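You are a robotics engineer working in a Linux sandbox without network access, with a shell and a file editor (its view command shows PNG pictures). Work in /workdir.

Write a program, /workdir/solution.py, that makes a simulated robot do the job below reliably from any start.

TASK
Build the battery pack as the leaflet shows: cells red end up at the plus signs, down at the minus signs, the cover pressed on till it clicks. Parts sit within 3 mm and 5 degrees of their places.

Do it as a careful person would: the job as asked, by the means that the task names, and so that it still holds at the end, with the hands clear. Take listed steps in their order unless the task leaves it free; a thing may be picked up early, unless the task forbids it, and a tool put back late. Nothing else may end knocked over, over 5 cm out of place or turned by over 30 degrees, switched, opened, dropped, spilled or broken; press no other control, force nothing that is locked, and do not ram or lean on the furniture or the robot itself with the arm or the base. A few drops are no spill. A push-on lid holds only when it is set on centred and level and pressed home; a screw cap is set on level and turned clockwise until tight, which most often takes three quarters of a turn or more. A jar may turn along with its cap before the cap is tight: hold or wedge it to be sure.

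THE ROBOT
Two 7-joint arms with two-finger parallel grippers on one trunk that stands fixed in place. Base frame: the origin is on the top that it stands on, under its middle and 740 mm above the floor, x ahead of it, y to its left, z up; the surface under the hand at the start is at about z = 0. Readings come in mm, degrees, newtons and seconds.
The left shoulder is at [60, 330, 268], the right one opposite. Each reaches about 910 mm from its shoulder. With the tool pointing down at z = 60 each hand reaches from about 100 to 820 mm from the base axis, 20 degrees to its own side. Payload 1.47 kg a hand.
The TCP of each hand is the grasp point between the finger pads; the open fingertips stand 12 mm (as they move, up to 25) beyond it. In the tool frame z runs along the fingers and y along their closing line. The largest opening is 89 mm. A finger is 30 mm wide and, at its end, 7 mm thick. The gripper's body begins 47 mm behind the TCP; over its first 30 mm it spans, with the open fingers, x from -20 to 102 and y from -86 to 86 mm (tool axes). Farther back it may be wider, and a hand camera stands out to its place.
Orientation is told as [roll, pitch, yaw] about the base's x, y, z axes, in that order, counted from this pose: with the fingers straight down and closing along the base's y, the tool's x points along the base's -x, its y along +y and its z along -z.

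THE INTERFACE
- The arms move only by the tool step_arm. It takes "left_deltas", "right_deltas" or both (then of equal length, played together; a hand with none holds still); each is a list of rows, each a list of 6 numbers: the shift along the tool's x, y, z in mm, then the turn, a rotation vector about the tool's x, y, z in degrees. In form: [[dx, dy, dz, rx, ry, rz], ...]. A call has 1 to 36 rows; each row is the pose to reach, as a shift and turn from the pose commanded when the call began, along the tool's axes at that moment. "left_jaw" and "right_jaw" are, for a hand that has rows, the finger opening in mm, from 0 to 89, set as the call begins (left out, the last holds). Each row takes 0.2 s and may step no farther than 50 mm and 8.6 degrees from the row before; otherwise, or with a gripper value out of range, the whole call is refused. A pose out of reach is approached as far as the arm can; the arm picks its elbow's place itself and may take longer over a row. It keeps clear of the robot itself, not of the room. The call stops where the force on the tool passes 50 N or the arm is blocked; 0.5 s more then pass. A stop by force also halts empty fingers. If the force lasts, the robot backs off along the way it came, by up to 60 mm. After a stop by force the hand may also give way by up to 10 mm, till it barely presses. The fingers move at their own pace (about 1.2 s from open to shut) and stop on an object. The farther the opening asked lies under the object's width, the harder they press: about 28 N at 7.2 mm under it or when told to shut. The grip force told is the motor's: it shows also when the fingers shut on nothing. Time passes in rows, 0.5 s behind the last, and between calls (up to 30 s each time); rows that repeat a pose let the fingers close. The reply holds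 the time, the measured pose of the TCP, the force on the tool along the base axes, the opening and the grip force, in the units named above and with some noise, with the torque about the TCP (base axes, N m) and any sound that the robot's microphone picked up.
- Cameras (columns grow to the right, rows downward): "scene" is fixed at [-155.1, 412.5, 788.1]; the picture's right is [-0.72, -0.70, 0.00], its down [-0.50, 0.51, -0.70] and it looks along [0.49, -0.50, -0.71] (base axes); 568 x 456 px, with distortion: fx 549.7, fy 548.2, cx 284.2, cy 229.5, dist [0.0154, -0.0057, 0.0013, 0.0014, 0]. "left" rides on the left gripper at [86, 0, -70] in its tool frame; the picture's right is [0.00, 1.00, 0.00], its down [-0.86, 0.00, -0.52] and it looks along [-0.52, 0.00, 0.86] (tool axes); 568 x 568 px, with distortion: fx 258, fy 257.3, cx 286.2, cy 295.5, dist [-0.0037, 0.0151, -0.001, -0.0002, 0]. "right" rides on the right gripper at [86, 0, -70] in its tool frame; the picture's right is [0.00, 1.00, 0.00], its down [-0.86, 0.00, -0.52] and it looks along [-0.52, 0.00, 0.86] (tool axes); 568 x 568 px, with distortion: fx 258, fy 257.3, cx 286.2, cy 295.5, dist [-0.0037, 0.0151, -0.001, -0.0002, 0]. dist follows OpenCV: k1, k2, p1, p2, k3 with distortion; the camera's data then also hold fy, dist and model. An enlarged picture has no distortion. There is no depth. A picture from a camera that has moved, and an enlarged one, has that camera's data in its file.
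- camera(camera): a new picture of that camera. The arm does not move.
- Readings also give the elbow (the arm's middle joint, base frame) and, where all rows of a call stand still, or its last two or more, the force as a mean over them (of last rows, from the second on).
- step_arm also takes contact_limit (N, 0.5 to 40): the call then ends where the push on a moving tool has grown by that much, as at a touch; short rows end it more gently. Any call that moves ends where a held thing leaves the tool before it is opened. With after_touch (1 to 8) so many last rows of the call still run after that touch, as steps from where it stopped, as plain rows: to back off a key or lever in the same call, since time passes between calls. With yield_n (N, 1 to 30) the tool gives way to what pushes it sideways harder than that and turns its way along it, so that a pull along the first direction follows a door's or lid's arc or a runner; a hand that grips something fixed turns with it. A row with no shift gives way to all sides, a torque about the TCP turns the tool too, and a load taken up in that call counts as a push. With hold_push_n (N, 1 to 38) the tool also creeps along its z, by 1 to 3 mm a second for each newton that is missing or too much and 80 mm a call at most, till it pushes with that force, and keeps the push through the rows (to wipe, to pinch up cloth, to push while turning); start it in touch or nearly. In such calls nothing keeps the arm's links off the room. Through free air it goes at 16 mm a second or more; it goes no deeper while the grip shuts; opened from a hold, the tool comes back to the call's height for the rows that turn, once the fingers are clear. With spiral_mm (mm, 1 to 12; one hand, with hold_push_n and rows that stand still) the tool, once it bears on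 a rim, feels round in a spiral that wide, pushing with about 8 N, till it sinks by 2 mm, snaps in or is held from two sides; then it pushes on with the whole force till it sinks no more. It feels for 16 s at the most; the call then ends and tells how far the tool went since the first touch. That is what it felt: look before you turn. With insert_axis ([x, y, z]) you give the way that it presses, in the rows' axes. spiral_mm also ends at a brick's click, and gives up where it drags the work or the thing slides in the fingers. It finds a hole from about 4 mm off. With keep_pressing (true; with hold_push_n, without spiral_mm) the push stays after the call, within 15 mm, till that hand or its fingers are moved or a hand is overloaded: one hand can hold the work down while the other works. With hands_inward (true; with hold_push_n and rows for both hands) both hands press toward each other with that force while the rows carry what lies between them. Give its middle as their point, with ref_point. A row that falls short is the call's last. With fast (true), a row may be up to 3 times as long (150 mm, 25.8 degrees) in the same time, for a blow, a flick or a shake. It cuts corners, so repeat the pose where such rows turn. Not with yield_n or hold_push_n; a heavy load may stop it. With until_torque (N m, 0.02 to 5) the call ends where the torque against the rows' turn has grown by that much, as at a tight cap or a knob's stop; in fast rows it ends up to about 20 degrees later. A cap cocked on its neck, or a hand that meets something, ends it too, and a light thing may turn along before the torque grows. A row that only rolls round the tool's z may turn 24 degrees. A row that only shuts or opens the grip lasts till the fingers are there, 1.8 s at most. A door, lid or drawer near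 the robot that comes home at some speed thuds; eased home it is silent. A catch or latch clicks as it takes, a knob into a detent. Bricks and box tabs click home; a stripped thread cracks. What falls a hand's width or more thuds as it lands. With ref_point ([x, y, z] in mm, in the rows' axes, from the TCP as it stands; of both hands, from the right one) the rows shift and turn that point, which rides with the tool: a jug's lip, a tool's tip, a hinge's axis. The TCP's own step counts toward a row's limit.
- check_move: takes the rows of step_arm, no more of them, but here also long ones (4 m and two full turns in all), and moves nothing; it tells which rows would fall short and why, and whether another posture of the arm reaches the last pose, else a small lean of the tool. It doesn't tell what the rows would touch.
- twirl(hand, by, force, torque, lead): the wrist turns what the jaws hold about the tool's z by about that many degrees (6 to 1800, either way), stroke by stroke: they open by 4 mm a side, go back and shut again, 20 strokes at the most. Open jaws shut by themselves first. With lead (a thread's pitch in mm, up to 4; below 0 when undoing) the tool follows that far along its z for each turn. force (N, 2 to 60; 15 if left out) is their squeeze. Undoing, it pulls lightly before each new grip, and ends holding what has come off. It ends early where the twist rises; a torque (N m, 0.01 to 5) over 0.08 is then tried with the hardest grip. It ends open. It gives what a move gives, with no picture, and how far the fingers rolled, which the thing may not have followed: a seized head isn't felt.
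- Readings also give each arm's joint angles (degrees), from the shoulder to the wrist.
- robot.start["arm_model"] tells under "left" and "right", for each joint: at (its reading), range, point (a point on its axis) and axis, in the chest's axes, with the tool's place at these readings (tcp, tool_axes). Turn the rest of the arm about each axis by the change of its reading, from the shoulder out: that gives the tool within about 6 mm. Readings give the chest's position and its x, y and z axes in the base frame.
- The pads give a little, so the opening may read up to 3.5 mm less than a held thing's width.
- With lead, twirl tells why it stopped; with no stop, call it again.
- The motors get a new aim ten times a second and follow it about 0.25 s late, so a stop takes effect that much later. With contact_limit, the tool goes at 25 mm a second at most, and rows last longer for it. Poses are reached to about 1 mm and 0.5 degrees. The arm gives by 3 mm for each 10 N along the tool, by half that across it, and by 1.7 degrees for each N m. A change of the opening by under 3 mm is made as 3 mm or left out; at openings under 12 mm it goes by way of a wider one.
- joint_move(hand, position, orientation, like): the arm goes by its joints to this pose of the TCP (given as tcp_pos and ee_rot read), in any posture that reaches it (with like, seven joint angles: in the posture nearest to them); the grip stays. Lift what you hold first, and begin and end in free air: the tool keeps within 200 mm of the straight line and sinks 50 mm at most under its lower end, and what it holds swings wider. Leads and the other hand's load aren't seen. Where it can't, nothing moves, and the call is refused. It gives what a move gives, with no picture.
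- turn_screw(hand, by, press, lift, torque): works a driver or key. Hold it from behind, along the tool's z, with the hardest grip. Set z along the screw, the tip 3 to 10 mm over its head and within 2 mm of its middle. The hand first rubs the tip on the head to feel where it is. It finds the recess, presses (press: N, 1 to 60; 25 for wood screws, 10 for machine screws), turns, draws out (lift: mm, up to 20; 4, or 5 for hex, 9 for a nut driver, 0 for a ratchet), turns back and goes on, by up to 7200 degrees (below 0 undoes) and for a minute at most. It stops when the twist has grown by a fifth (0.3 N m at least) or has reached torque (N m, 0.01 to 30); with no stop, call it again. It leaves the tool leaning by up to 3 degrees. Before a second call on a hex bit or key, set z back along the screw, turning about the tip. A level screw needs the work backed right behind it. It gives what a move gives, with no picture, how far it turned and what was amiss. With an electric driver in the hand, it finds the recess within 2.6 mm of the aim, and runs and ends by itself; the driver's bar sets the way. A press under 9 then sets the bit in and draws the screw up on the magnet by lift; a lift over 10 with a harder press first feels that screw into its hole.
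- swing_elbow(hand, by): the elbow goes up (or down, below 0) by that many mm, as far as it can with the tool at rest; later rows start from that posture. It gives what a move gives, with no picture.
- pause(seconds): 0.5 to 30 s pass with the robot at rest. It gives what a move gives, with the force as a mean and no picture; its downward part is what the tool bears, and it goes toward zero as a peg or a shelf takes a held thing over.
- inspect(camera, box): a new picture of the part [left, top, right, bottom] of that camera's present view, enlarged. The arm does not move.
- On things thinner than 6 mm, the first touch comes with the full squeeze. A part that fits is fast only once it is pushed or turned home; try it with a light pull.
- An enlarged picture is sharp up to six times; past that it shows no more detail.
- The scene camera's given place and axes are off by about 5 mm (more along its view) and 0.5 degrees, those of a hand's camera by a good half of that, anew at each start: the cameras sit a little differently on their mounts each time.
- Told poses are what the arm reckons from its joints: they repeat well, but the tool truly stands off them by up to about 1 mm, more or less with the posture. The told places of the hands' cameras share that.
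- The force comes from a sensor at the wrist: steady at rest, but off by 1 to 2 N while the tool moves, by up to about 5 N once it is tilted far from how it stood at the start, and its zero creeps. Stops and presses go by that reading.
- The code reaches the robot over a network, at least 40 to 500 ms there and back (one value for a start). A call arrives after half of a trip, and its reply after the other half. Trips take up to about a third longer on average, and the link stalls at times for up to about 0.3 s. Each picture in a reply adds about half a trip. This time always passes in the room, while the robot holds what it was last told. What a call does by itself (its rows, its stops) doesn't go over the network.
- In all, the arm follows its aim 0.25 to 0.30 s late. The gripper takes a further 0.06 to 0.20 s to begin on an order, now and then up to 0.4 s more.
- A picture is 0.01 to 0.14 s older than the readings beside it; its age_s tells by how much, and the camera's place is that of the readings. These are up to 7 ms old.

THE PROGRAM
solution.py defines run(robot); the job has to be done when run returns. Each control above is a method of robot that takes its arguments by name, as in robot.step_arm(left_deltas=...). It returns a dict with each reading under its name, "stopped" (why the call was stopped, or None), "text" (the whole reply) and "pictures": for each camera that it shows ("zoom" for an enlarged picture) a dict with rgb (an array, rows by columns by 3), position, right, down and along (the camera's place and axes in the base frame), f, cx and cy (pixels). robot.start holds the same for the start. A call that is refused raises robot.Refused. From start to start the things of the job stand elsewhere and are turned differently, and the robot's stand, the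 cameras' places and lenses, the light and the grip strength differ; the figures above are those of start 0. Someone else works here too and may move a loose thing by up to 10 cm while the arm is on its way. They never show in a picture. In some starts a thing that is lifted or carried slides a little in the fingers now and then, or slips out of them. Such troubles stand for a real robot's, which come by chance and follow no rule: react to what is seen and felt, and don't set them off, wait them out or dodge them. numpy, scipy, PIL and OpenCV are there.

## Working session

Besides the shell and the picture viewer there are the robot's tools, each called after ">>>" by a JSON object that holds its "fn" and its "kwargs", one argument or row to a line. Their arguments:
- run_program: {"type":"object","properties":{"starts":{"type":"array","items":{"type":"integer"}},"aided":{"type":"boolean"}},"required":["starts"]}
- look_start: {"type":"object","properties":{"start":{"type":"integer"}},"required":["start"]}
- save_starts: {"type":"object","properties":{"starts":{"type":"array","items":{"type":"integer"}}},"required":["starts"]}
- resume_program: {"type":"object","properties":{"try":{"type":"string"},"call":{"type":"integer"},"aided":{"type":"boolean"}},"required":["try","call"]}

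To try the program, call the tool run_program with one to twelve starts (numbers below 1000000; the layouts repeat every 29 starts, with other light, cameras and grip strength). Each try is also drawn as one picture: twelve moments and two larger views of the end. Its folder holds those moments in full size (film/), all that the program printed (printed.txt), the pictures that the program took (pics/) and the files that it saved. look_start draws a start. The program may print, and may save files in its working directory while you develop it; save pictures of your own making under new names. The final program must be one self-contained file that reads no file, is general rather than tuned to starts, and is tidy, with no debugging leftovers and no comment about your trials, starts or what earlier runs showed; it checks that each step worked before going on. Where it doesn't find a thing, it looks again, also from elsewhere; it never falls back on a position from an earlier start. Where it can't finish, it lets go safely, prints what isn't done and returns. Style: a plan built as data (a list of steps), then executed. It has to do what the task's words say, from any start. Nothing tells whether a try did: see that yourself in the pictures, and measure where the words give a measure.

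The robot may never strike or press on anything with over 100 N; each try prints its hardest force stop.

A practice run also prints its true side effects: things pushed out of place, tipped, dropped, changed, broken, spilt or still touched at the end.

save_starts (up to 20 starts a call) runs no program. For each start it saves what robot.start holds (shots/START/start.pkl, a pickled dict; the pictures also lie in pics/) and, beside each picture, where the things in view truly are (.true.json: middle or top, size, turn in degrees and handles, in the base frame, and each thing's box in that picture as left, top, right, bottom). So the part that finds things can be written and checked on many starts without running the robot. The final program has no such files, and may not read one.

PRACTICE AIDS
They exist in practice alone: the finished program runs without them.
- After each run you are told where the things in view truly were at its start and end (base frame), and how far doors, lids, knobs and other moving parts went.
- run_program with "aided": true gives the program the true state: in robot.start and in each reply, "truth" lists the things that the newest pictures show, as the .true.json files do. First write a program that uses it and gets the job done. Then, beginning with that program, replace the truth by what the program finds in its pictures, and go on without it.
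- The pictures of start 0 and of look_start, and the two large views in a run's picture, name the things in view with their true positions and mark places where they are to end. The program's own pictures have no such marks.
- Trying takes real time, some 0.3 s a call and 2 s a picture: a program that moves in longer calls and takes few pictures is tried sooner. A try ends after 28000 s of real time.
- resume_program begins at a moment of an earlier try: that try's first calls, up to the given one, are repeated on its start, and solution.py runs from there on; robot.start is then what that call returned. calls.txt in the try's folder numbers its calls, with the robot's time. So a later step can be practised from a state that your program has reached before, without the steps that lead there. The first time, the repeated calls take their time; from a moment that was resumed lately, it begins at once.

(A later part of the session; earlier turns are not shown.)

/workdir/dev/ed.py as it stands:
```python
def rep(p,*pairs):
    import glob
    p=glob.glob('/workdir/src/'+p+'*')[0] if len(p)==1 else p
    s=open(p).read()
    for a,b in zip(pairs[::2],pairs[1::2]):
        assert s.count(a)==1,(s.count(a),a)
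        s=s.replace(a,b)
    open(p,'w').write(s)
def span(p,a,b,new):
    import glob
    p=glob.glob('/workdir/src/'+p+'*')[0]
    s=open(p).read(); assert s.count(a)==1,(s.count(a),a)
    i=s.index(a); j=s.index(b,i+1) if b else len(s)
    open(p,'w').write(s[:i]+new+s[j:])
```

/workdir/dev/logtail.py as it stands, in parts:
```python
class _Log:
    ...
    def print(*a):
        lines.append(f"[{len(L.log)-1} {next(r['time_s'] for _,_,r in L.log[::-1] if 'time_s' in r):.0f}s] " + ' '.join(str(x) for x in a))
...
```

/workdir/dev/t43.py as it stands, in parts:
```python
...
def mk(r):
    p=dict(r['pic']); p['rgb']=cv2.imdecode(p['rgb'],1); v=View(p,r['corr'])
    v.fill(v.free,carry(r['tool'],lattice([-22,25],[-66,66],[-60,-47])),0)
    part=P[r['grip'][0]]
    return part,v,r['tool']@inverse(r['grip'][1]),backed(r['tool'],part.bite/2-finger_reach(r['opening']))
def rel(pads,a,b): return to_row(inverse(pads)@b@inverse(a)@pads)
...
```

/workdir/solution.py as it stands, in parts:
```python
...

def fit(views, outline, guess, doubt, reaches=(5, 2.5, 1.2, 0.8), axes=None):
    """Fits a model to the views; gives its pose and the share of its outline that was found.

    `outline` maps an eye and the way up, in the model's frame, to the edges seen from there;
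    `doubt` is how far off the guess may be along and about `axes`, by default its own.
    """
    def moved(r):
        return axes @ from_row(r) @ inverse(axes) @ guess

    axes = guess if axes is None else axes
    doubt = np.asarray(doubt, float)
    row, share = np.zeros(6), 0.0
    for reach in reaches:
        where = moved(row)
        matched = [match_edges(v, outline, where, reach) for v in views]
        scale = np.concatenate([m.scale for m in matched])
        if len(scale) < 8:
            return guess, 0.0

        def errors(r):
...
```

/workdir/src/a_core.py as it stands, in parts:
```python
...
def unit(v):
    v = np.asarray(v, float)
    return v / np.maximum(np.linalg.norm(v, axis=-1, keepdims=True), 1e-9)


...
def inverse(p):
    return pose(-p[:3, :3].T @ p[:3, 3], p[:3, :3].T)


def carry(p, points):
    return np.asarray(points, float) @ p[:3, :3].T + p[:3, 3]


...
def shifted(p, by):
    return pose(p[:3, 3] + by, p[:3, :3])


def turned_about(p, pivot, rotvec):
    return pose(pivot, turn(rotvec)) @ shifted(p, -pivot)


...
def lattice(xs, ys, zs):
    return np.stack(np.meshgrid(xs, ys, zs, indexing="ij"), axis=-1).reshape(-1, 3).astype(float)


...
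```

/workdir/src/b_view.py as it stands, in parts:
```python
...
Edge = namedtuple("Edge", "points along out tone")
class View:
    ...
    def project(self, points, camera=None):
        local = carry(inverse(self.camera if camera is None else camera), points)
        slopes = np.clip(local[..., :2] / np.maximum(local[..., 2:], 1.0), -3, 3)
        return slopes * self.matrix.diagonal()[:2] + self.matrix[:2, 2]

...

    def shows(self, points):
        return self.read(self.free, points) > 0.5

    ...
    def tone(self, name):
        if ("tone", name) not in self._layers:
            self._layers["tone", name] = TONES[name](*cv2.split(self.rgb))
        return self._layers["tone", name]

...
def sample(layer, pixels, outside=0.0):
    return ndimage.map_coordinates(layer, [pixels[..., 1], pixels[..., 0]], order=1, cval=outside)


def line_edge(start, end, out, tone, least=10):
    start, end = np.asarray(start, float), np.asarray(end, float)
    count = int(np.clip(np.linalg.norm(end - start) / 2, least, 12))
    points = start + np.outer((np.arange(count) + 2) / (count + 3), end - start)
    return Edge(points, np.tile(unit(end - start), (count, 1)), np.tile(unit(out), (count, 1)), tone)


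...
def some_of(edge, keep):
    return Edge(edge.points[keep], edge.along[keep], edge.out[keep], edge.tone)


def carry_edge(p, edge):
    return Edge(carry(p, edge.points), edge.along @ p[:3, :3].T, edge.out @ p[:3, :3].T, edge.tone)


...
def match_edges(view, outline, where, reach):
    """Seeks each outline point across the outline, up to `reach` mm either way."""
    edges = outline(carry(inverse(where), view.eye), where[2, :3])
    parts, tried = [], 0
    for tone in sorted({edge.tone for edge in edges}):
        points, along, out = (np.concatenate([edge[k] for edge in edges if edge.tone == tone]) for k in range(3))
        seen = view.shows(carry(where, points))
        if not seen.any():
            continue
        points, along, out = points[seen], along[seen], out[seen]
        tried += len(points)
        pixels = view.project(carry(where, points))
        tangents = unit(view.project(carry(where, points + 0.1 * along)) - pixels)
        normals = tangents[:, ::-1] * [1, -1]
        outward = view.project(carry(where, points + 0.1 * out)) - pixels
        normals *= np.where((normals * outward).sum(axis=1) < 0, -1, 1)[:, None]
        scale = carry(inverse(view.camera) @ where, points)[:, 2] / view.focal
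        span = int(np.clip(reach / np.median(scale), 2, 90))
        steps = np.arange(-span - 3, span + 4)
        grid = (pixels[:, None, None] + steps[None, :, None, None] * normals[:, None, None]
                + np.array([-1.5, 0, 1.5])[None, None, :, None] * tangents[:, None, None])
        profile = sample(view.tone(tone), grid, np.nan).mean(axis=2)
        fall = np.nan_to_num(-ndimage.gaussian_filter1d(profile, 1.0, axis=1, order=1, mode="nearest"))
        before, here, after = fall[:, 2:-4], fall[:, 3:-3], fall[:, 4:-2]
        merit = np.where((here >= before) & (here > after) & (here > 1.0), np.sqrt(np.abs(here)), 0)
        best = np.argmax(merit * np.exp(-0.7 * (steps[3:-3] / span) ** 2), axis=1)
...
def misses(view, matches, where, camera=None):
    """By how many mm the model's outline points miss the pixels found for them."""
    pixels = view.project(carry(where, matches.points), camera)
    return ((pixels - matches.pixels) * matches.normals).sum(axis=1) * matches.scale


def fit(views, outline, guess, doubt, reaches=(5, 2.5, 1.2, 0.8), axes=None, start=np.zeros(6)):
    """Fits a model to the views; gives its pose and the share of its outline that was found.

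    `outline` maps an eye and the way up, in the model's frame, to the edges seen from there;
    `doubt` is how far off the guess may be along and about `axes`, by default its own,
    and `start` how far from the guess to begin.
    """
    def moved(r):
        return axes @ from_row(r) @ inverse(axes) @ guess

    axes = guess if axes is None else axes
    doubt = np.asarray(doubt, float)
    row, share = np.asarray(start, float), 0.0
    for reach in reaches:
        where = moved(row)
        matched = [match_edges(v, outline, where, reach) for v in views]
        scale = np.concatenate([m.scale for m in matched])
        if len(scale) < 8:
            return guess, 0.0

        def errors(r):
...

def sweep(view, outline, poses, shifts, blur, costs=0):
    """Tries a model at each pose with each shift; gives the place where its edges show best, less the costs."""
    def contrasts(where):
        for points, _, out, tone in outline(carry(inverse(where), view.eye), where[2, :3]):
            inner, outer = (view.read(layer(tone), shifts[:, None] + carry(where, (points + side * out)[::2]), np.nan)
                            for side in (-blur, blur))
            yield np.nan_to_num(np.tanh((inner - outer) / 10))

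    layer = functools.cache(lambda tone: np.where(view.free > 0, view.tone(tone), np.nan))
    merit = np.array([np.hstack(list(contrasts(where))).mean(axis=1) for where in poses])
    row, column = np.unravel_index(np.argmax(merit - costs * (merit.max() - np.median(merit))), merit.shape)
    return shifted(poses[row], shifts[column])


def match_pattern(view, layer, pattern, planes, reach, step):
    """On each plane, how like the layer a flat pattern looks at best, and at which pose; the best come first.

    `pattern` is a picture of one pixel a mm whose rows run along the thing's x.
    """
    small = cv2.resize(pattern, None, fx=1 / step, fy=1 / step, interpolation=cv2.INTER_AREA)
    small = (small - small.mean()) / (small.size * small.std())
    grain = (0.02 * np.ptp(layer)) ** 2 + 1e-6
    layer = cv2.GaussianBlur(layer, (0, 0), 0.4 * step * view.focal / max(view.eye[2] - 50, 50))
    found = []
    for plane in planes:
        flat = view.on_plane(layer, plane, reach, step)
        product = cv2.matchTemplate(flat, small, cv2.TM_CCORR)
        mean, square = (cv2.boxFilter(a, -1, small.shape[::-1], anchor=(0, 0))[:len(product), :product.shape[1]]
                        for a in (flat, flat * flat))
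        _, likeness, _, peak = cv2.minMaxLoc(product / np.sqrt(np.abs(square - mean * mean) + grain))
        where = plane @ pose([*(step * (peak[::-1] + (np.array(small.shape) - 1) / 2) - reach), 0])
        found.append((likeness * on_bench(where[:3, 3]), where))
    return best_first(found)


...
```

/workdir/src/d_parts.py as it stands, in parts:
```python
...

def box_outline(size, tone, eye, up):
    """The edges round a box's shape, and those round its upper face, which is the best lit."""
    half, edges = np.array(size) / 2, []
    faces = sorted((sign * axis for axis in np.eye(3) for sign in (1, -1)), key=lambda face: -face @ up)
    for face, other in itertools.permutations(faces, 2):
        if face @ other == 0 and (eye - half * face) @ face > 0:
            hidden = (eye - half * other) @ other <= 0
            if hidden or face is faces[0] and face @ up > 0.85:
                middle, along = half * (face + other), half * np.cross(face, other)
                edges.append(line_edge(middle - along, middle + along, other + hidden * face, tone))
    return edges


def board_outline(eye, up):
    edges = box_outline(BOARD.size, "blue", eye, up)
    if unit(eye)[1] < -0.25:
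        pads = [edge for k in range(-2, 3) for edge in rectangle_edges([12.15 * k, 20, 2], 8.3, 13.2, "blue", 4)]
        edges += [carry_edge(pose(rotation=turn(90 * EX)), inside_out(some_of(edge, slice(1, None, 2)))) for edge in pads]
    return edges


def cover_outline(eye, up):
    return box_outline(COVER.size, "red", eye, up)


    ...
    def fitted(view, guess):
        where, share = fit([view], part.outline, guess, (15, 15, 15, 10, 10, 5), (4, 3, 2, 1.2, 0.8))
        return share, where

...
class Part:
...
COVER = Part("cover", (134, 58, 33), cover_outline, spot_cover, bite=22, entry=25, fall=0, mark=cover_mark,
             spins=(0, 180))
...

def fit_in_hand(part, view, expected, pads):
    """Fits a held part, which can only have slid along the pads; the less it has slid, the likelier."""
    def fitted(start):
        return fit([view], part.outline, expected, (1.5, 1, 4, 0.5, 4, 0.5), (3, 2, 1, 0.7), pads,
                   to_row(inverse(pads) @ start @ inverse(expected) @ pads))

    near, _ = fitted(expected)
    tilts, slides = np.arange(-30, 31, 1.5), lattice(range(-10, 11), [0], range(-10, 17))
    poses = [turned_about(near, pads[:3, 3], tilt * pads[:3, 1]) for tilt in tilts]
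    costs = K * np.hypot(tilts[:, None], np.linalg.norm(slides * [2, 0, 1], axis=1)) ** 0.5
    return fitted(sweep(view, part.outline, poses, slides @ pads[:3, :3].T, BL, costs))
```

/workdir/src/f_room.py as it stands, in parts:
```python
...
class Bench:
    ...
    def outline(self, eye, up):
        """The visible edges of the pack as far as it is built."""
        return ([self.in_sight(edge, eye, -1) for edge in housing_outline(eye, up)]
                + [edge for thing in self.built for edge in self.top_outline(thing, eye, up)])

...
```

View /workdir/view/a.png

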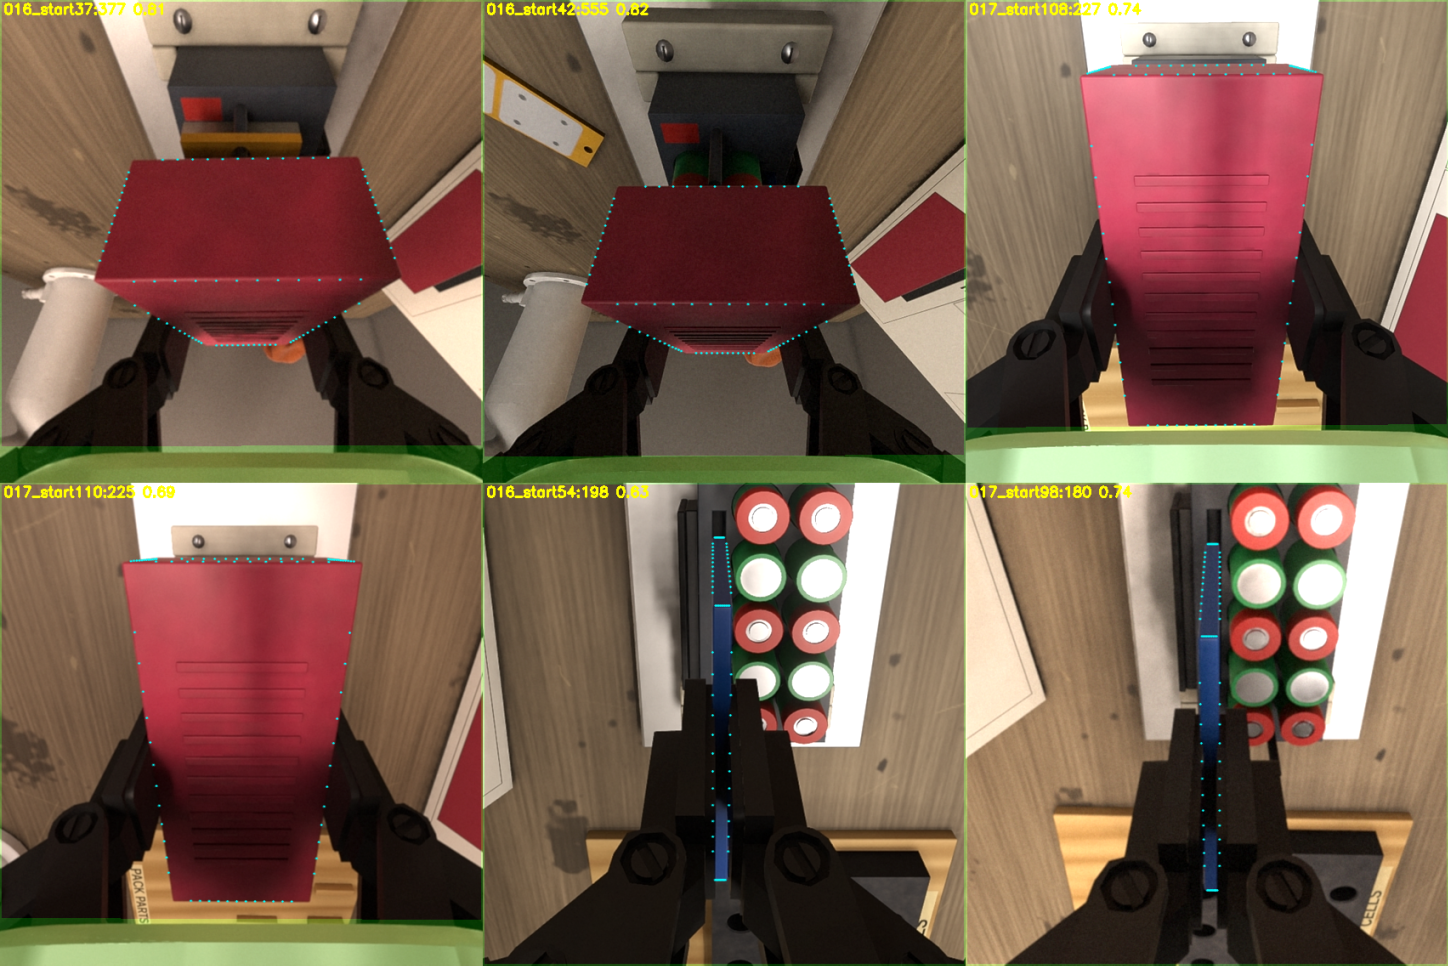

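```bash
cd /workdir/dev && export OMP_NUM_THREADS=1 && python3 - <<'E'
from ed import *
rep('b','''    count = int(np.clip(np.linalg.norm(end - start) / 2, least, 12))
    points = start + np.outer((np.arange(count) + 2) / (count + 3), end - start)
    return Edge(points, np.tile(unit(end - start), (count, 1)), np.tile(unit(out), (count, 1)), tone)
''','''    length, along = np.linalg.norm(end - start), unit(end - start)
    count = int(np.clip(length / 2, least, 12))
    margin = min(2 * length / (count + 3), 6) * along
    return Edge(np.linspace(start + margin, end - margin, count), np.tile(along, (count, 1)),
                np.tile(unit(out), (count, 1)), tone)
''',
'''    def shows(self, points):''','''    def across(self, edge):
        """The way out across an edge as it appears, and the mm per pixel there."""
        pixels = self.project(edge.points)
        normals = unit(self.project(edge.points + 0.1 * edge.along) - pixels)[:, ::-1] * [1, -1]
        outward = (normals * (self.project(edge.points + 0.1 * edge.out) - pixels)).sum(axis=1, keepdims=True)
        return np.where(outward < 0, -normals, normals), carry(inverse(self.camera), edge.points)[:, 2] / self.focal

    def shows(self, points):''',
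'''        points, along, out = (np.concatenate([edge[k] for edge in edges if edge.tone == tone]) for k in range(3))
        seen = view.shows(carry(where, points))
        if not seen.any():
            continue
        points, along, out = points[seen], along[seen], out[seen]
        tried += len(points)
        pixels = view.project(carry(where, points))
        tangents = unit(view.project(carry(where, points + 0.1 * along)) - pixels)
        normals = tangents[:, ::-1] * [1, -1]
        outward = view.project(carry(where, points + 0.1 * out)) - pixels
        normals *= np.where((normals * outward).sum(axis=1) < 0, -1, 1)[:, None]
        scale = carry(inverse(view.camera) @ where, points)[:, 2] / view.focal
''','''        joined = Edge(*(np.concatenate([edge[k] for edge in edges if edge.tone == tone]) for k in range(3)), tone)
        joined = some_of(joined, view.shows(carry(where, joined.points)))
        points = joined.points
        if not len(points):
            continue
        tried += len(points)
        pixels, (normals, scale) = view.project(carry(where, points)), view.across(carry_edge(where, joined))
        tangents = normals[:, ::-1] * [1, -1]
''')
span('b','def sweep(','def match_pattern(','''def sweep(view, outline, poses, shifts, blur, costs=0):
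    """Tries a model at each pose with each shift; gives the place where its edges show best, less the costs."""
    def contrasts(where):
        for edge in outline(carry(inverse(where), view.eye), where[2, :3]):
            edge = carry_edge(where, some_of(edge, slice(None, None, 2)))
            pixels, (normals, scale) = view.project(shifts[:, None] + edge.points), view.across(edge)
            inner, outer = (sample(layer(edge.tone), pixels + side * normals / scale[:, None], np.nan)
                            for side in (-blur, blur))
            yield np.nan_to_num(np.tanh((inner - outer) / 10))

    layer = functools.cache(lambda tone: np.where(view.free > 0, view.tone(tone), np.nan))
    merit = np.array([np.hstack(list(contrasts(where))).mean(axis=1) for where in poses])
    row, column = np.unravel_index(np.argmax(merit - costs * (merit.max() - np.median(merit))), merit.shape)
    return shifted(poses[row], shifts[column])


''')
rep('d','''    near, _ = fitted(expected)''','''    near, near_share = fitted(expected)''',
'''    return fitted(sweep(view, part.outline, poses, slides @ pads[:3, :3].T, BL, costs))
''','''    far, far_share = fitted(sweep(view, part.outline, poses, slides @ pads[:3, :3].T, BL, costs))
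    return (far, far_share) if far_share > near_share + 0.03 else (near, near_share)
''')
E
for p in "0.03 0.6" "0.03 0.9" "0.015 0.7"; do set -- $p; echo "== $p"; K=$1 BL=$2 python3 t43.py board,cover 3 8 v | grep -v "016_start38\|016_start41 278\|017_start95 230" | cut -c1-175; done
```

```text
== 0.03 0.6
   pert 013_start2 152 [-3.5  5.8 -0.7] 0.87 0.55 [ 2.9 -6.5 -1.3]
013_start3 205 board 0.88 [-0.4 -0.6 -5.1 -0.4  7.3  0.3] | was  0.69
013_start9 154 board 0.6 [ 1.9 -0.9 -3.8 -0.2  6.5 -0. ] | was  0.56
   pert 013_start9 154 [-0.7  3.7  0.7] 0.6 0.89 [-2.3 -2.3  5.9]
   pert 013_start9 154 [ 0.1  6.8 -2.7] 0.6 0.89 [-2.3 -2.3  5.9]
   pert 013_start9 154 [-0.1  6.7 -0.4] 0.6 0.87 [-2.5 -2.6  6.6]
   pert 015_start5 165 [ 2.   5.8 -9.9] 0.94 0.73 [-3.4 -3.9  9.4]
   pert 016_start31 194 [ 3.7  6.8 -4.6] 0.86 0.87 [-3.   0.5  5.2]
   pert 016_start37 269 [0.7 4.8 7.3] 0.86 0.82 [-0.8  0.7 -2. ]
   pert 016_start39 217 [ 0.5  5.4 -8.1] 1.0 0.56 [-0.9 -1.4  3.4]
   pert 016_start40 223 [-2.1  5.9 -2.4] 0.87 0.72 [ 1.9 -5.6 -0.1]
   pert 016_start42 252 [ 4.   0.9 -2.9] 0.86 0.76 [-3.   2.8 -2. ]
016_start49 220 board 0.87 [-0.9 -0.4 -0.5 -0.   3.2  0.2] | was  0.83
   pert 016_start54 198 [1.3 6.  3.1] 0.81 0.47 [-1.  -5.7 -4.3]
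   pert 017_start110 168 [-3.   4.2 -4.4] 0.91 0.6 [ 2.9 -3.1  2.1]
   pert 017_start98 180 [-2.1  1.4  3.8] 0.74 0.77 [ 2.3  0.9 -4. ]
   pert 017_start98 180 [-3.   5.8 -4.8] 0.74 0.61 [ 2.6 -3.5  3. ]
board 47 rating [0.71 0.87 0.92] mean [ 0.35 -0.13 -0.36  0.01 -0.43  0.02] p90 [0.88 0.8  1.1  0.22 1.05 0.35] pert [0.1 0.2 2.1 6.5] t 0.19
   pert 017_start108 227 [-2.7  4.4  7.3] 0.74 0.74 [ 0.4 -6.4 -4.9]
017_start110 225 cover 0.8 [-0.2  0.1  3.   0.  -2.8  0.2] | was  0.89
   pert 017_start110 225 [-1.9  3.4  1.1] 0.8 0.75 [ 0.7 -4.   0.1]
   pert 017_start110 225 [-0.7  7.6 -3.5] 0.8 0.74 [ 0.7 -4.1  0.1]
cover 37 rating [0.79 0.86 0.89] mean [ 0.05  0.    0.07 -0.01 -0.76 -0.  ] p90 [0.6  0.83 0.7  0.12 1.13 0.25] pert [0.1 0.2 0.5 1.7] t 0.15
== 0.03 0.9
   pert 013_start2 152 [-3.5  5.8 -0.7] 0.87 0.55 [ 2.9 -6.5 -1.3]
013_start3 205 board 0.88 [-0.4 -0.6 -5.1 -0.4  7.3  0.3] | was  0.69
013_start9 154 board 0.6 [ 1.9 -0.9 -3.8 -0.2  6.5 -0. ] | was  0.56
   pert 013_start9 154 [-0.7  3.7  0.7] 0.6 0.89 [-2.3 -2.3  5.9]
   pert 013_start9 154 [ 0.1  6.8 -2.7] 0.6 0.89 [-2.3 -2.3  5.9]
   pert 013_start9 154 [-0.1  6.7 -0.4] 0.6 0.89 [-2.3 -2.3  5.9]
   pert 015_start5 165 [ 2.   5.8 -9.9] 0.94 0.73 [-3.4 -3.9  9.4]
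   pert 016_start31 194 [ 3.7  6.8 -4.6] 0.86 0.87 [-3.   0.5  5.2]
   pert 016_start31 194 [-1.   5.  -6.2] 0.86 0.68 [ 1.5 -1.7  1.7]
   pert 016_start39 217 [ 0.5  5.4 -8.1] 1.0 0.56 [-0.9 -1.4  3.4]
   pert 016_start40 223 [-2.1  5.9 -2.4] 0.87 0.72 [ 1.9 -5.6 -0.1]
   pert 016_start42 252 [ 4.   0.9 -2.9] 0.86 0.76 [-3.   2.8 -2. ]
016_start49 220 board 0.87 [-0.9 -0.4 -0.5 -0.   3.2  0.2] | was  0.83
   pert 017_start110 168 [-3.   4.2 -4.4] 0.91 0.6 [ 2.9 -3.1  2.1]
   pert 017_start113 175 [-2.2  5.5  5.3] 0.96 0.69 [ 2.  -4.3 -0.8]
   pert 017_start113 175 [-1.8  7.6  2.1] 0.96 0.69 [ 2.1 -4.4 -0.9]
   pert 017_start98 180 [-2.1  1.4  3.8] 0.74 0.77 [ 2.3  0.9 -4. ]
   pert 017_start98 180 [-3.   5.8 -4.8] 0.74 0.61 [ 2.6 -3.5  3. ]
board 47 rating [0.71 0.87 0.92] mean [ 0.35 -0.13 -0.36  0.01 -0.43  0.02] p90 [0.88 0.8  1.1  0.22 1.05 0.35] pert [0.1 0.2 3.2 6.3] t 0.19
   pert 015_start3 232 [-1.8  2.9 -5.5] 1.0 0.71 [ 1.  -2.7  4.1]
   pert 016_start37 377 [2.4 6.9 3.5] 0.82 0.51 [-0.9 -3.4 -3.1]
017_start110 225 cover 0.8 [-0.2  0.1  3.   0.  -2.8  0.2] | was  0.89
   pert 017_start110 225 [-1.9  3.4  1.1] 0.8 0.75 [ 0.7 -4.   0.1]
   pert 017_start110 225 [-0.7  7.6 -3.5] 0.8 0.74 [ 0.7 -4.1  0.1]
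cover 37 rating [0.79 0.86 0.89] mean [ 0.05  0.    0.07 -0.01 -0.76 -0.  ] p90 [0.6  0.83 0.7  0.12 1.13 0.25] pert [0.1 0.2 1.4 2.3] t 0.17
== 0.015 0.7
   pert 013_start2 152 [-3.5  5.8 -0.7] 0.87 0.55 [ 2.9 -6.5 -1.3]
013_start3 205 board 0.88 [-0.4 -0.6 -5.1 -0.4  7.3  0.3] | was  0.69
013_start9 154 board 0.6 [ 1.9 -0.9 -3.8 -0.2  6.5 -0. ] | was  0.56
   pert 013_start9 154 [-0.7  3.7  0.7] 0.6 0.89 [-2.3 -2.3  5.9]
   pert 013_start9 154 [ 0.1  6.8 -2.7] 0.6 0.89 [-2.3 -2.3  5.9]
   pert 013_start9 154 [-0.1  6.7 -0.4] 0.6 0.87 [-2.5 -2.6  6.6]
   pert 015_start5 165 [ 2.   5.8 -9.9] 0.94 0.73 [-3.4 -3.9  9.4]
   pert 016_start31 194 [ 3.7  6.8 -4.6] 0.86 0.87 [-3.   0.5  5.2]
   pert 016_start39 217 [ 0.5  5.4 -8.1] 1.0 0.56 [-0.9 -1.4  3.4]
   pert 016_start40 223 [-2.1  5.9 -2.4] 0.87 0.72 [ 1.9 -5.6 -0.1]
   pert 016_start42 252 [-0.8  7.4 -9.8] 0.86 0.51 [-0.6 -5.7  9.7]
   pert 016_start42 252 [ 4.   0.9 -2.9] 0.86 0.76 [-3.   2.8 -2. ]
016_start49 220 board 0.87 [-0.9 -0.4 -0.5 -0.   3.2  0.2] | was  0.83
   pert 016_start54 198 [1.3 6.  3.1] 0.81 0.47 [-1.  -5.7 -4.3]
   pert 017_start110 168 [-3.   4.2 -4.4] 0.91 0.6 [ 2.9 -3.1  2.1]
   pert 017_start98 180 [-2.1  1.4  3.8] 0.74 0.77 [ 2.3  0.9 -4. ]
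   pert 017_start98 180 [-3.   5.8 -4.8] 0.74 0.61 [ 2.6 -3.5  3. ]
board 47 rating [0.71 0.87 0.92] mean [ 0.35 -0.13 -0.36  0.01 -0.43  0.02] p90 [0.88 0.8  1.1  0.22 1.05 0.35] pert [0.1 0.2 2.1 7.3] t 0.19
   pert 015_start3 232 [-1.8  2.9 -5.5] 1.0 0.71 [ 1.  -2.7  4.1]
   pert 016_start37 377 [2.4 6.9 3.5] 0.82 0.6 [-0.6 -2.  -2.2]
   pert 017_start108 227 [-2.7  4.4  7.3] 0.74 0.74 [ 0.4 -6.4 -4.9]
017_start110 225 cover 0.8 [-0.2  0.1  3.   0.  -2.8  0.2] | was  0.89
   pert 017_start110 225 [-1.9  3.4  1.1] 0.8 0.75 [ 0.7 -4.   0.1]
   pert 017_start110 225 [-0.7  7.6 -3.5] 0.8 0.74 [ 0.7 -4.1  0.1]
cover 37 rating [0.79 0.86 0.89] mean [ 0.05  0.    0.07 -0.01 -0.76 -0.  ] p90 [0.6  0.83 0.7  0.12 1.13 0.25] pert [0.1 0.2 0.7 2.3] t 0.16
```

```bash
cd /workdir/dev && export OMP_NUM_THREADS=1 && python3 - <<'E'
from ed import *
rep('d','''    near, near_share = fitted(expected)''','''    def cross_edges(eye, up):
        return [some_of(edge, np.abs(carry_edge(near, edge).along @ pads[:3, 1]) > 0.5) for edge in part.outline(eye, up)]

    near, near_share = fitted(expected)''','sweep(view, part.outline, poses','sweep(view, cross_edges, poses')
E
for p in "0.03 0.7" "0.03 1.0" "0.05 0.8"; do set -- $p; echo "== $p"; K=$1 BL=$2 python3 t43.py board,cover 3 8 v | grep -v "016_start38\|016_start41 278\|017_start95 230" | cut -c1-175; done
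cat > t46.py <<'E'
from t43 import *
for a in sys.argv[1:]:
    run,i=a.split(':'); r=next(r for r in R if r['run']==run and r['i']==int(i))
    part,v,e,pads=mk(r); s,sh=fit_in_hand(part,v,e,pads)
    for w in (e,s):
        out=[]
        for ed in part.outline(carry(inverse(w),v.eye),w[2,:3]):
            m=match_edges(v,lambda *a:[ed],w,2); x=misses(v,m,w)
            out.append(f"{ed.points.mean(0).round().astype(int)}:{x[[0,len(x)//2,-1]].round(1) if len(x) else None}")
        print(a,rel(pads,e,w).round(1),*out,sep='\n   ')
E
python3 t46.py 017_start110:225
```

```text
== 0.03 0.7
   pert 013_start2 152 [-3.5  5.8 -0.7] 0.87 0.55 [ 2.9 -6.5 -1.3]
013_start3 205 board 0.88 [-0.4 -0.6 -5.1 -0.4  7.3  0.3] | was  0.69
013_start9 154 board 0.6 [ 1.9 -0.9 -3.8 -0.2  6.5 -0. ] | was  0.56
   pert 013_start9 154 [-0.7  3.7  0.7] 0.6 0.89 [-2.3 -2.3  5.9]
   pert 013_start9 154 [ 0.1  6.8 -2.7] 0.6 0.89 [-2.3 -2.3  5.9]
   pert 013_start9 154 [-0.1  6.7 -0.4] 0.6 0.87 [-2.5 -2.6  6.6]
   pert 015_start5 165 [ 2.   5.8 -9.9] 0.94 0.73 [-3.4 -3.9  9.4]
   pert 016_start31 194 [ 3.7  6.8 -4.6] 0.86 0.87 [-3.   0.5  5.2]
   pert 016_start39 217 [ 0.5  5.4 -8.1] 1.0 0.56 [-0.9 -1.4  3.4]
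   pert 016_start40 223 [-2.1  5.9 -2.4] 0.87 0.72 [ 1.9 -5.6 -0.1]
   pert 016_start42 237 [-0.1  2.7 -3.7] 0.99 0.63 [-0.7 -1.5  3.5]
   pert 016_start42 252 [ 4.   0.9 -2.9] 0.86 0.76 [-3.   2.8 -2. ]
016_start49 220 board 0.87 [-0.9 -0.4 -0.5 -0.   3.2  0.2] | was  0.83
   pert 017_start110 168 [-3.   4.2 -4.4] 0.91 0.6 [ 2.9 -3.1  2.1]
   pert 017_start98 180 [-2.1  1.4  3.8] 0.74 0.77 [ 2.3  0.9 -4. ]
   pert 017_start98 180 [-3.   5.8 -4.8] 0.74 0.61 [ 2.6 -3.5  3. ]
board 47 rating [0.71 0.87 0.92] mean [ 0.35 -0.13 -0.36  0.01 -0.43  0.02] p90 [0.88 0.8  1.1  0.23 1.05 0.35] pert [0.1 0.2 1.9 6.3] t 0.14
   pert 013_start2 196 [-0.7  7.3  4.4] 1.0 0.48 [ 1.1 -6.  -5.8]
   pert 015_start14 295 [ 2.8  4.4 -1.1] 0.86 0.44 [-2.8 -0.3  1.4]
   pert 015_start3 232 [-1.8  2.9 -5.5] 1.0 0.71 [ 1.  -2.7  4.1]
   pert 016_start37 377 [2.4 6.9 3.5] 0.82 0.31 [-1.1 -5.  -4.6]
   pert 016_start42 555 [2.8 3.5 0. ] 0.87 0.52 [-1.  -2.9 -3.1]
   pert 016_start42 555 [-1.8  6.1  3.6] 0.87 0.54 [2.8 6.  6.8]
   pert 017_start100 233 [ 1.4  3.5 -5.7] 1.0 0.36 [-4.9  4.2 24. ]
   pert 017_start108 227 [-2.7  4.4  7.3] 0.74 0.74 [ 0.2 -5.5 -4.9]
   pert 017_start108 227 [-2.8  7.5 -1.7] 0.74 0.34 [ 2.  -8.8 -0.4]
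017_start110 225 cover 0.8 [-0.2  0.1  3.   0.  -2.8  0.2] | was  0.89
   pert 017_start110 225 [-1.9  3.4  1.1] 0.8 0.75 [ 0.7 -4.   0.1]
   pert 017_start110 225 [-0.7  7.6 -3.5] 0.8 0.74 [ 0.7 -4.1  0.1]
   pert 017_start113 228 [1.3 2.5 3.9] 0.9 0.75 [-2.8  6.5 -5.6]
   pert 017_start114 230 [ -0.7   2.5 -14.2] 0.96 0.42 [ 1.6 12.7 37.8]
   pert 017_start114 230 [-0.8  0.6 -9.2] 0.96 0.4 [-0.  -0.4  9.1]
cover 37 rating [0.79 0.86 0.89] mean [ 0.05  0.    0.07 -0.01 -0.76 -0.  ] p90 [0.6  0.83 0.7  0.12 1.13 0.25] pert [ 0.1  0.3  4.9 12.8] t 0.12
== 0.03 1.0
   pert 013_start2 152 [-3.5  5.8 -0.7] 0.87 0.55 [ 2.9 -6.5 -1.3]
013_start3 205 board 0.88 [-0.4 -0.6 -5.1 -0.4  7.3  0.3] | was  0.69
013_start9 154 board 0.6 [ 1.9 -0.9 -3.8 -0.2  6.5 -0. ] | was  0.56
   pert 013_start9 154 [-0.7  3.7  0.7] 0.6 0.89 [-2.3 -2.3  5.9]
   pert 013_start9 154 [ 0.1  6.8 -2.7] 0.6 0.89 [-2.3 -2.3  5.9]
   pert 013_start9 154 [-0.1  6.7 -0.4] 0.6 0.87 [-2.5 -2.6  6.6]
   pert 015_start5 165 [ 2.   5.8 -9.9] 0.94 0.73 [-3.4 -3.9  9.4]
   pert 016_start31 194 [ 3.7  6.8 -4.6] 0.86 0.87 [-3.   0.5  5.2]
   pert 016_start39 217 [ 0.5  5.4 -8.1] 1.0 0.56 [-0.9 -1.4  3.4]
   pert 016_start42 237 [-0.1  2.7 -3.7] 0.99 0.63 [-0.7 -1.5  3.5]
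   pert 016_start42 252 [ 4.   0.9 -2.9] 0.86 0.74 [-3.   2.8 -2. ]
016_start49 220 board 0.87 [-0.9 -0.4 -0.5 -0.   3.2  0.2] | was  0.83
   pert 017_start110 168 [-3.   4.2 -4.4] 0.91 0.6 [ 2.9 -3.1  2.1]
   pert 017_start113 175 [-2.2  5.5  5.3] 0.96 0.69 [ 2.  -4.3 -0.8]
   pert 017_start113 175 [-1.8  7.6  2.1] 0.96 0.69 [ 2.1 -4.4 -0.9]
   pert 017_start98 180 [-2.1  1.4  3.8] 0.74 0.77 [ 2.3  0.9 -4. ]
   pert 017_start98 180 [-3.   5.8 -4.8] 0.74 0.61 [ 2.6 -3.5  3. ]
board 47 rating [0.71 0.87 0.92] mean [ 0.35 -0.13 -0.36  0.01 -0.43  0.02] p90 [0.88 0.8  1.1  0.22 1.05 0.35] pert [0.1 0.2 2.1 6.3] t 0.13
   pert 013_start2 196 [-0.7  7.3  4.4] 1.0 0.48 [ 1.1 -6.  -5.8]
   pert 015_start14 295 [ 2.8  4.4 -1.1] 0.86 0.44 [-2.8 -0.3  1.4]
   pert 015_start3 232 [-1.8  2.9 -5.5] 1.0 0.71 [ 1.  -2.7  4.1]
   pert 016_start37 377 [2.4 6.9 3.5] 0.82 0.51 [-0.9 -3.4 -3.1]
   pert 016_start42 555 [2.8 3.5 0. ] 0.87 0.38 [-2.2 -3.8 -0. ]
   pert 017_start100 233 [ 1.4  3.5 -5.7] 1.0 0.36 [-4.9  4.2 24. ]
   pert 017_start108 227 [-2.8  7.5 -1.7] 0.74 0.34 [ 2.  -8.8 -0.4]
017_start110 225 cover 0.8 [-0.2  0.1  3.   0.  -2.8  0.2] | was  0.89
   pert 017_start110 225 [-1.9  3.4  1.1] 0.8 0.75 [ 0.7 -4.   0.1]
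   pert 017_start110 225 [-0.7  7.6 -3.5] 0.8 0.74 [ 0.7 -4.1  0.1]
   pert 017_start113 228 [1.3 2.5 3.9] 0.9 0.75 [-2.8  6.5 -5.6]
   pert 017_start114 230 [ -0.7   2.5 -14.2] 0.96 0.39 [ 1.6 12.7 37.9]
   pert 017_start114 230 [-0.8  0.6 -9.2] 0.96 0.4 [-0.  -0.4  9.1]
cover 37 rating [0.79 0.86 0.89] mean [ 0.06  0.    0.04 -0.01 -0.69 -0.  ] p90 [0.6  0.83 0.7  0.12 1.13 0.25] pert [ 0.1  0.6  4.2 12. ] t 0.12
== 0.05 0.8
   pert 013_start2 152 [-3.5  5.8 -0.7] 0.87 0.55 [ 2.9 -6.5 -1.3]
013_start3 205 board 0.88 [-0.4 -0.6 -5.1 -0.4  7.3  0.3] | was  0.69
013_start9 154 board 0.6 [ 1.9 -0.9 -3.8 -0.2  6.5 -0. ] | was  0.56
   pert 013_start9 154 [-0.7  3.7  0.7] 0.6 0.89 [-2.3 -2.3  5.9]
   pert 013_start9 154 [ 0.1  6.8 -2.7] 0.6 0.89 [-2.3 -2.3  5.9]
   pert 013_start9 154 [-0.1  6.7 -0.4] 0.6 0.87 [-2.5 -2.6  6.6]
   pert 015_start5 165 [ 2.   5.8 -9.9] 0.94 0.73 [-3.4 -3.9  9.4]
   pert 016_start31 194 [ 3.7  6.8 -4.6] 0.86 0.87 [-3.   0.5  5.2]
   pert 016_start39 217 [ 0.5  5.4 -8.1] 1.0 0.56 [-0.9 -1.4  3.4]
   pert 016_start40 223 [-2.1  5.9 -2.4] 0.87 0.72 [ 1.9 -5.6 -0.1]
   pert 016_start42 237 [-0.1  2.7 -3.7] 0.99 0.63 [-0.7 -1.5  3.5]
   pert 016_start42 252 [ 4.   0.9 -2.9] 0.86 0.76 [-3.   2.8 -2. ]
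016_start49 220 board 0.87 [-0.9 -0.4 -0.5 -0.   3.2  0.2] | was  0.83
   pert 017_start110 168 [-3.   4.2 -4.4] 0.91 0.6 [ 2.9 -3.1  2.1]
   pert 017_start98 180 [-2.1  1.4  3.8] 0.74 0.77 [ 2.3  0.9 -4. ]
   pert 017_start98 180 [-3.   5.8 -4.8] 0.74 0.61 [ 2.6 -3.5  3. ]
board 47 rating [0.71 0.87 0.92] mean [ 0.35 -0.13 -0.36  0.01 -0.43  0.02] p90 [0.88 0.8  1.1  0.22 1.05 0.35] pert [0.1 0.2 1.9 6.3] t 0.13
   pert 013_start2 196 [-0.7  7.3  4.4] 1.0 0.48 [ 1.1 -6.  -5.8]
   pert 015_start3 232 [-1.8  2.9 -5.5] 1.0 0.71 [ 1.  -2.7  4.1]
   pert 016_start42 555 [2.8 3.5 0. ] 0.87 0.52 [-1.  -2.9 -3.1]
   pert 016_start42 555 [-1.8  6.1  3.6] 0.87 0.54 [2.8 6.  6.8]
   pert 017_start100 233 [ 1.4  3.5 -5.7] 1.0 0.36 [-4.9  4.2 24. ]
   pert 017_start108 227 [-2.7  4.4  7.3] 0.74 0.74 [ 0.2 -5.5 -4.9]
017_start110 225 cover 0.8 [-0.2  0.1  3.   0.  -2.8  0.2] | was  0.89
   pert 017_start110 225 [-1.9  3.4  1.1] 0.8 0.75 [ 0.7 -4.   0.1]
   pert 017_start110 225 [-0.7  7.6 -3.5] 0.8 0.74 [ 0.7 -4.1  0.1]
   pert 017_start113 228 [1.3 2.5 3.9] 0.9 0.75 [-2.8  6.5 -5.6]
   pert 017_start114 230 [ -0.7   2.5 -14.2] 0.96 0.4 [ 1.5 12.9 37.8]
   pert 017_start114 230 [-0.8  0.6 -9.2] 0.96 0.4 [-0.  -0.4  9.1]
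cover 37 rating [0.79 0.86 0.89] mean [ 0.05  0.    0.07 -0.01 -0.76 -0.  ] p90 [0.6  0.83 0.7  0.12 1.13 0.25] pert [ 0.1  0.3  3.2 12.8] t 0.11
017_start110:225
   [ 0.  0. -0. -0. -0.  0.]
   [ 0 29 16]:[ 0.1  0.  -0. ]
   [-67   0  16]:[-1.1 -1.1 -1.2]
   [67  0 16]:[0.  0.1 0. ]
   [  0 -29  16]:[0.3 0.6 0.1]
   [-67  29   0]:[-0.8 -0.2  0.5]
   [-67 -29   0]:[ 0.3 -0.4 -0.8]
   [-67   0 -16]:[0.8 0.7 0.6]
017_start110:225
   [-0.2  0.1  3.   0.  -2.8  0.2]
   [67  0 16]:[-0.1  0.1 -0.1]
   [ 0 29 16]:[ 0.  -0.6 -1.5]
   [  0 -29  16]:[-1.7 -0.6  0.2]
   [-67   0  16]:[-0.  0. -0.]
```

```bash
cd /workdir/dev && export OMP_NUM_THREADS=1 && python3 - <<'E'
from ed import *
rep('b',''', axes=None, start=np.zeros(6)):''',''', axes=None):''',
'''by default its own,
    and `start` how far from the guess to begin.
''','''by default its own.
''','np.asarray(start, float), 0.0','np.zeros(6), 0.0')
span('d','def fit_in_hand(',None,'''def fit_in_hand(part, view, expected, pads):
    """Fits a held part, which can only have slid along the pads; the less it has slid, the likelier."""
    def fitted(guess):
        return fit([view], part.outline, guess, (1.5, 1, 3, 0.5, 3, 0.5), (2, 1.2, 0.7), pads)

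    near, near_share = fitted(expected)
    tilts, slides = np.arange(-30, 31, 1.5), lattice(range(-10, 11), [0], range(-10, 17))
    poses = [turned_about(near, pads[:3, 3], tilt * pads[:3, 1]) for tilt in tilts]
    costs = K * np.hypot(tilts[:, None], np.linalg.norm(slides * [2, 0, 1], axis=1)) ** 0.5
    far, far_share = fitted(sweep(view, part.outline, poses, slides @ pads[:3, :3].T, BL, costs))
    return (far, far_share) if far_share > near_share + 0.03 else (near, near_share)


''')
span('d','def box_outline(','def board_outline','''def box_outline(size, tone, eye, up, grazing=0.0):
    """The edges round a box's shape, and those round its upper face, which is the best lit.

    A face counts as hidden unless the eye stands more than `grazing` mm before it.
    """
    half, edges = np.array(size) / 2, []
    faces = sorted((sign * axis for axis in np.eye(3) for sign in (1, -1)), key=lambda face: -face @ up)
    for face, other in itertools.permutations(faces, 2):
        if face @ other == 0 and (eye - half * face) @ face > grazing:
            hidden = (eye - half * other) @ other <= grazing
            if hidden or face is faces[0] and face @ up > 0.85:
                middle, along = half * (face + other), half * np.cross(face, other)
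                edges.append(line_edge(middle - along, middle + along, other + hidden * face, tone))
    return edges


''')
rep('d','box_outline(COVER.size, "red", eye, up)','box_outline(COVER.size, "red", eye, up, 8)')
E
for p in "0.03 0.7" "0.05 0.9"; do set -- $p; echo "== $p"; K=$1 BL=$2 python3 t43.py board,cover,cell 3 12 v | grep -v "016_start38\|016_start41 278\|017_start95 230" | cut -c1-175; done
```

```text
== 0.03 0.7
013_start3 205 board 0.97 [-0.4 -0.7 -5.1 -0.4  7.3  0.6] | was  0.69
013_start9 154 board 0.9 [-0.9 -0.9 -6.2 -0.8 12.4  0.1] | was  0.56
016_start49 220 board 0.87 [-0.9 -0.4 -0.5  0.1  3.2  0.2] | was  0.83
   pert 017_start98 180 [-2.1  1.4  3.8] 0.74 0.77 [ 2.3  0.9 -4. ]
   pert 017_start98 180 [ 0.5  0.7 -4. ] 0.74 0.72 [-1.3 -0.8  2.7]
board 47 rating [0.82 0.88 0.94] mean [ 0.34 -0.13 -0.36  0.03 -0.43  0.02] p90 [0.87 0.8  1.24 0.24 1.05 0.42] pert [0.1 0.2 1.  1.2] t 0.18
   pert 016_start37 377 [0.1 7.4 7.2] 0.82 0.5 [3.  6.9 7.5]
cover 37 rating [0.84 0.87 0.9 ] mean [ 0.09 -0.1  -0.02 -0.02 -0.64 -0.02] p90 [0.87 0.82 0.7  0.13 1.08 0.25] pert [0.1 0.2 0.8 1. ] t 0.13
   pert 012_start1 30 [0.7 6.4 0.5] 0.87 0.71 [-3.3  2.8  1.9]
   pert 013_start16 41 [ 0.3  6.9 -4. ] 0.8 0.54 [-9.5  7.7  5.8]
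   pert 013_start16 221 [-2.3  3.2 -8.8] 0.7 0.71 [-3.4  2.9  1.9]
   pert 013_start3 65 [-0.9  6.7 -6.1] 0.86 0.71 [-2.7  2.2  1.6]
   pert 013_start9 56 [ 2.3  0.4 -4.7] 0.58 0.58 [-5.9  5.   3.5]
   pert 015_start14 84 [-2.3  7.8 -0.5] 0.82 0.44 [ 6.2  9.8 25.6]
   pert 015_start14 84 [ -0.9   2.3 -10.4] 0.82 0.47 [ 6.5 11.9 27.9]
   pert 015_start18 58 [-0.9  7.1 -0.5] 0.88 0.71 [ 2.5 -2.1 -1.5]
   pert 015_start19 71 [1.1 4.2 0.1] 0.8 0.55 [-8.7  7.2  5.2]
   pert 015_start28 84 [-2.   1.  -8.7] 0.86 0.68 [-5.1  4.   3.1]
   pert 016_start31 51 [ 2.3  4.6 -4.8] 0.85 0.6 [-6.1  5.1  3.5]
   pert 016_start31 51 [-0.2  8.   4.8] 0.85 0.79 [-2.4  2.1  1.3]
   pert 016_start31 51 [ 1.   2.4 -0.1] 0.85 0.71 [-2.6  2.2  1.4]
   pert 016_start43 222 [ 2.9  7.7 -3. ] 0.7 0.75 [-2.4  2.2  1.2]
   pert 016_start54 164 [ 1.2  7.5 -1.4] 0.7 0.69 [-2.8  2.3  1.6]
   pert 016_start54 164 [-3.1  5.  -1.6] 0.7 0.7 [ 2.4 -2.  -1.4]
   pert 017_start104 45 [ -0.    1.3 -10.3] 0.86 0.65 [-6.7  5.7  4. ]
   pert 017_start108 104 [-0.4  4.5 -4.2] 0.89 0.71 [-5.5  4.3  3.4]
   pert 017_start108 104 [ 0.6  7.3 -2.6] 0.89 0.71 [-5.6  4.4  3.5]
   pert 017_start110 127 [2.6 4.2 1.9] 0.77 0.77 [-2.5  2.2  1.5]
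   pert 017_start111 153 [ 0.9  5.6 -5.5] 0.85 0.81 [ 2.3 -1.8 -1.6]
   pert 017_start95 73 [0.7 5.9 3.8] 0.9 0.67 [-5.   4.2  3. ]
   pert 017_start97 104 [-2.   2.2  5.4] 0.82 0.74 [ 1.9 -2.4 -0.6]
   pert 017_start99 173 [ 0.2  1.3 -4.5] 0.76 0.84 [-2.2  1.8  1.2]
cell 39 rating [0.7  0.79 0.85] mean [-0.06 -0.12  0.09 -0.08 -0.66 -0.  ] p90 [0.51 0.73 0.68 0.73 0.89 0.07] pert [0.8 2.1 4.8 8.5] t 0.19
== 0.05 0.9
013_start3 205 board 0.97 [-0.4 -0.7 -5.1 -0.4  7.3  0.5] | was  0.69
013_start9 154 board 0.9 [-0.9 -0.9 -6.2 -0.8 12.4  0.1] | was  0.56
016_start49 220 board 0.87 [-0.9 -0.4 -0.5  0.1  3.2  0.2] | was  0.83
   pert 017_start98 180 [-2.1  1.4  3.8] 0.74 0.77 [ 2.3  0.9 -4. ]
   pert 017_start98 180 [ 0.5  0.7 -4. ] 0.74 0.72 [-1.3 -0.8  2.7]
board 47 rating [0.82 0.88 0.94] mean [ 0.34 -0.13 -0.36  0.03 -0.43  0.02] p90 [0.87 0.8  1.22 0.24 1.05 0.42] pert [0.1 0.3 1.1 1.9] t 0.18
   pert 016_start37 377 [0.1 7.4 7.2] 0.82 0.65 [2.7 5.  6.7]
   pert 016_start37 377 [2.4 6.9 3.5] 0.82 0.6 [3.  5.6 7.2]
cover 37 rating [0.84 0.87 0.9 ] mean [ 0.09 -0.1  -0.02 -0.02 -0.64 -0.02] p90 [0.87 0.82 0.7  0.13 1.08 0.25] pert [0.1 0.2 0.8 0.9] t 0.14
   pert 013_start16 221 [-2.3  3.2 -8.8] 0.7 0.71 [-3.4  2.9  1.9]
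   pert 013_start3 65 [-0.9  6.7 -6.1] 0.86 0.71 [-2.7  2.2  1.6]
   pert 013_start9 56 [ 2.3  0.4 -4.7] 0.65 0.49 [-2.5  1.8  3.3]
   pert 015_start14 84 [-2.3  7.8 -0.5] 0.82 0.53 [ 2.8 -2.7  1. ]
   pert 015_start14 84 [ -0.9   2.3 -10.4] 0.82 0.53 [ 5.8 12.6 27.7]
   pert 016_start40 161 [ 1.1  2.  -8.4] 0.81 0.87 [-2.2  1.9  1.4]
   pert 016_start40 161 [-1.   7.2 -2. ] 0.81 0.82 [ 2.3 -2.  -1.4]
   pert 016_start42 199 [-0.5  3.8  2.5] 0.79 0.77 [ 2.3 -1.8 -1.4]
   pert 016_start54 164 [ 1.2  7.5 -1.4] 0.7 0.7 [-2.3  1.9  1.4]
   pert 017_start108 104 [ 3.3  3.1 -0.2] 0.89 0.75 [-2.9  2.3  1.7]
   pert 017_start97 104 [-2.   2.2  5.4] 0.82 0.74 [ 1.9 -2.4 -0.6]
cell 39 rating [0.7  0.79 0.85] mean [-0.09 -0.12  0.11 -0.08 -0.66 -0.  ] p90 [0.53 0.77 0.68 0.73 0.93 0.07] pert [0.4 1.6 2.8 3.4] t 0.18
```

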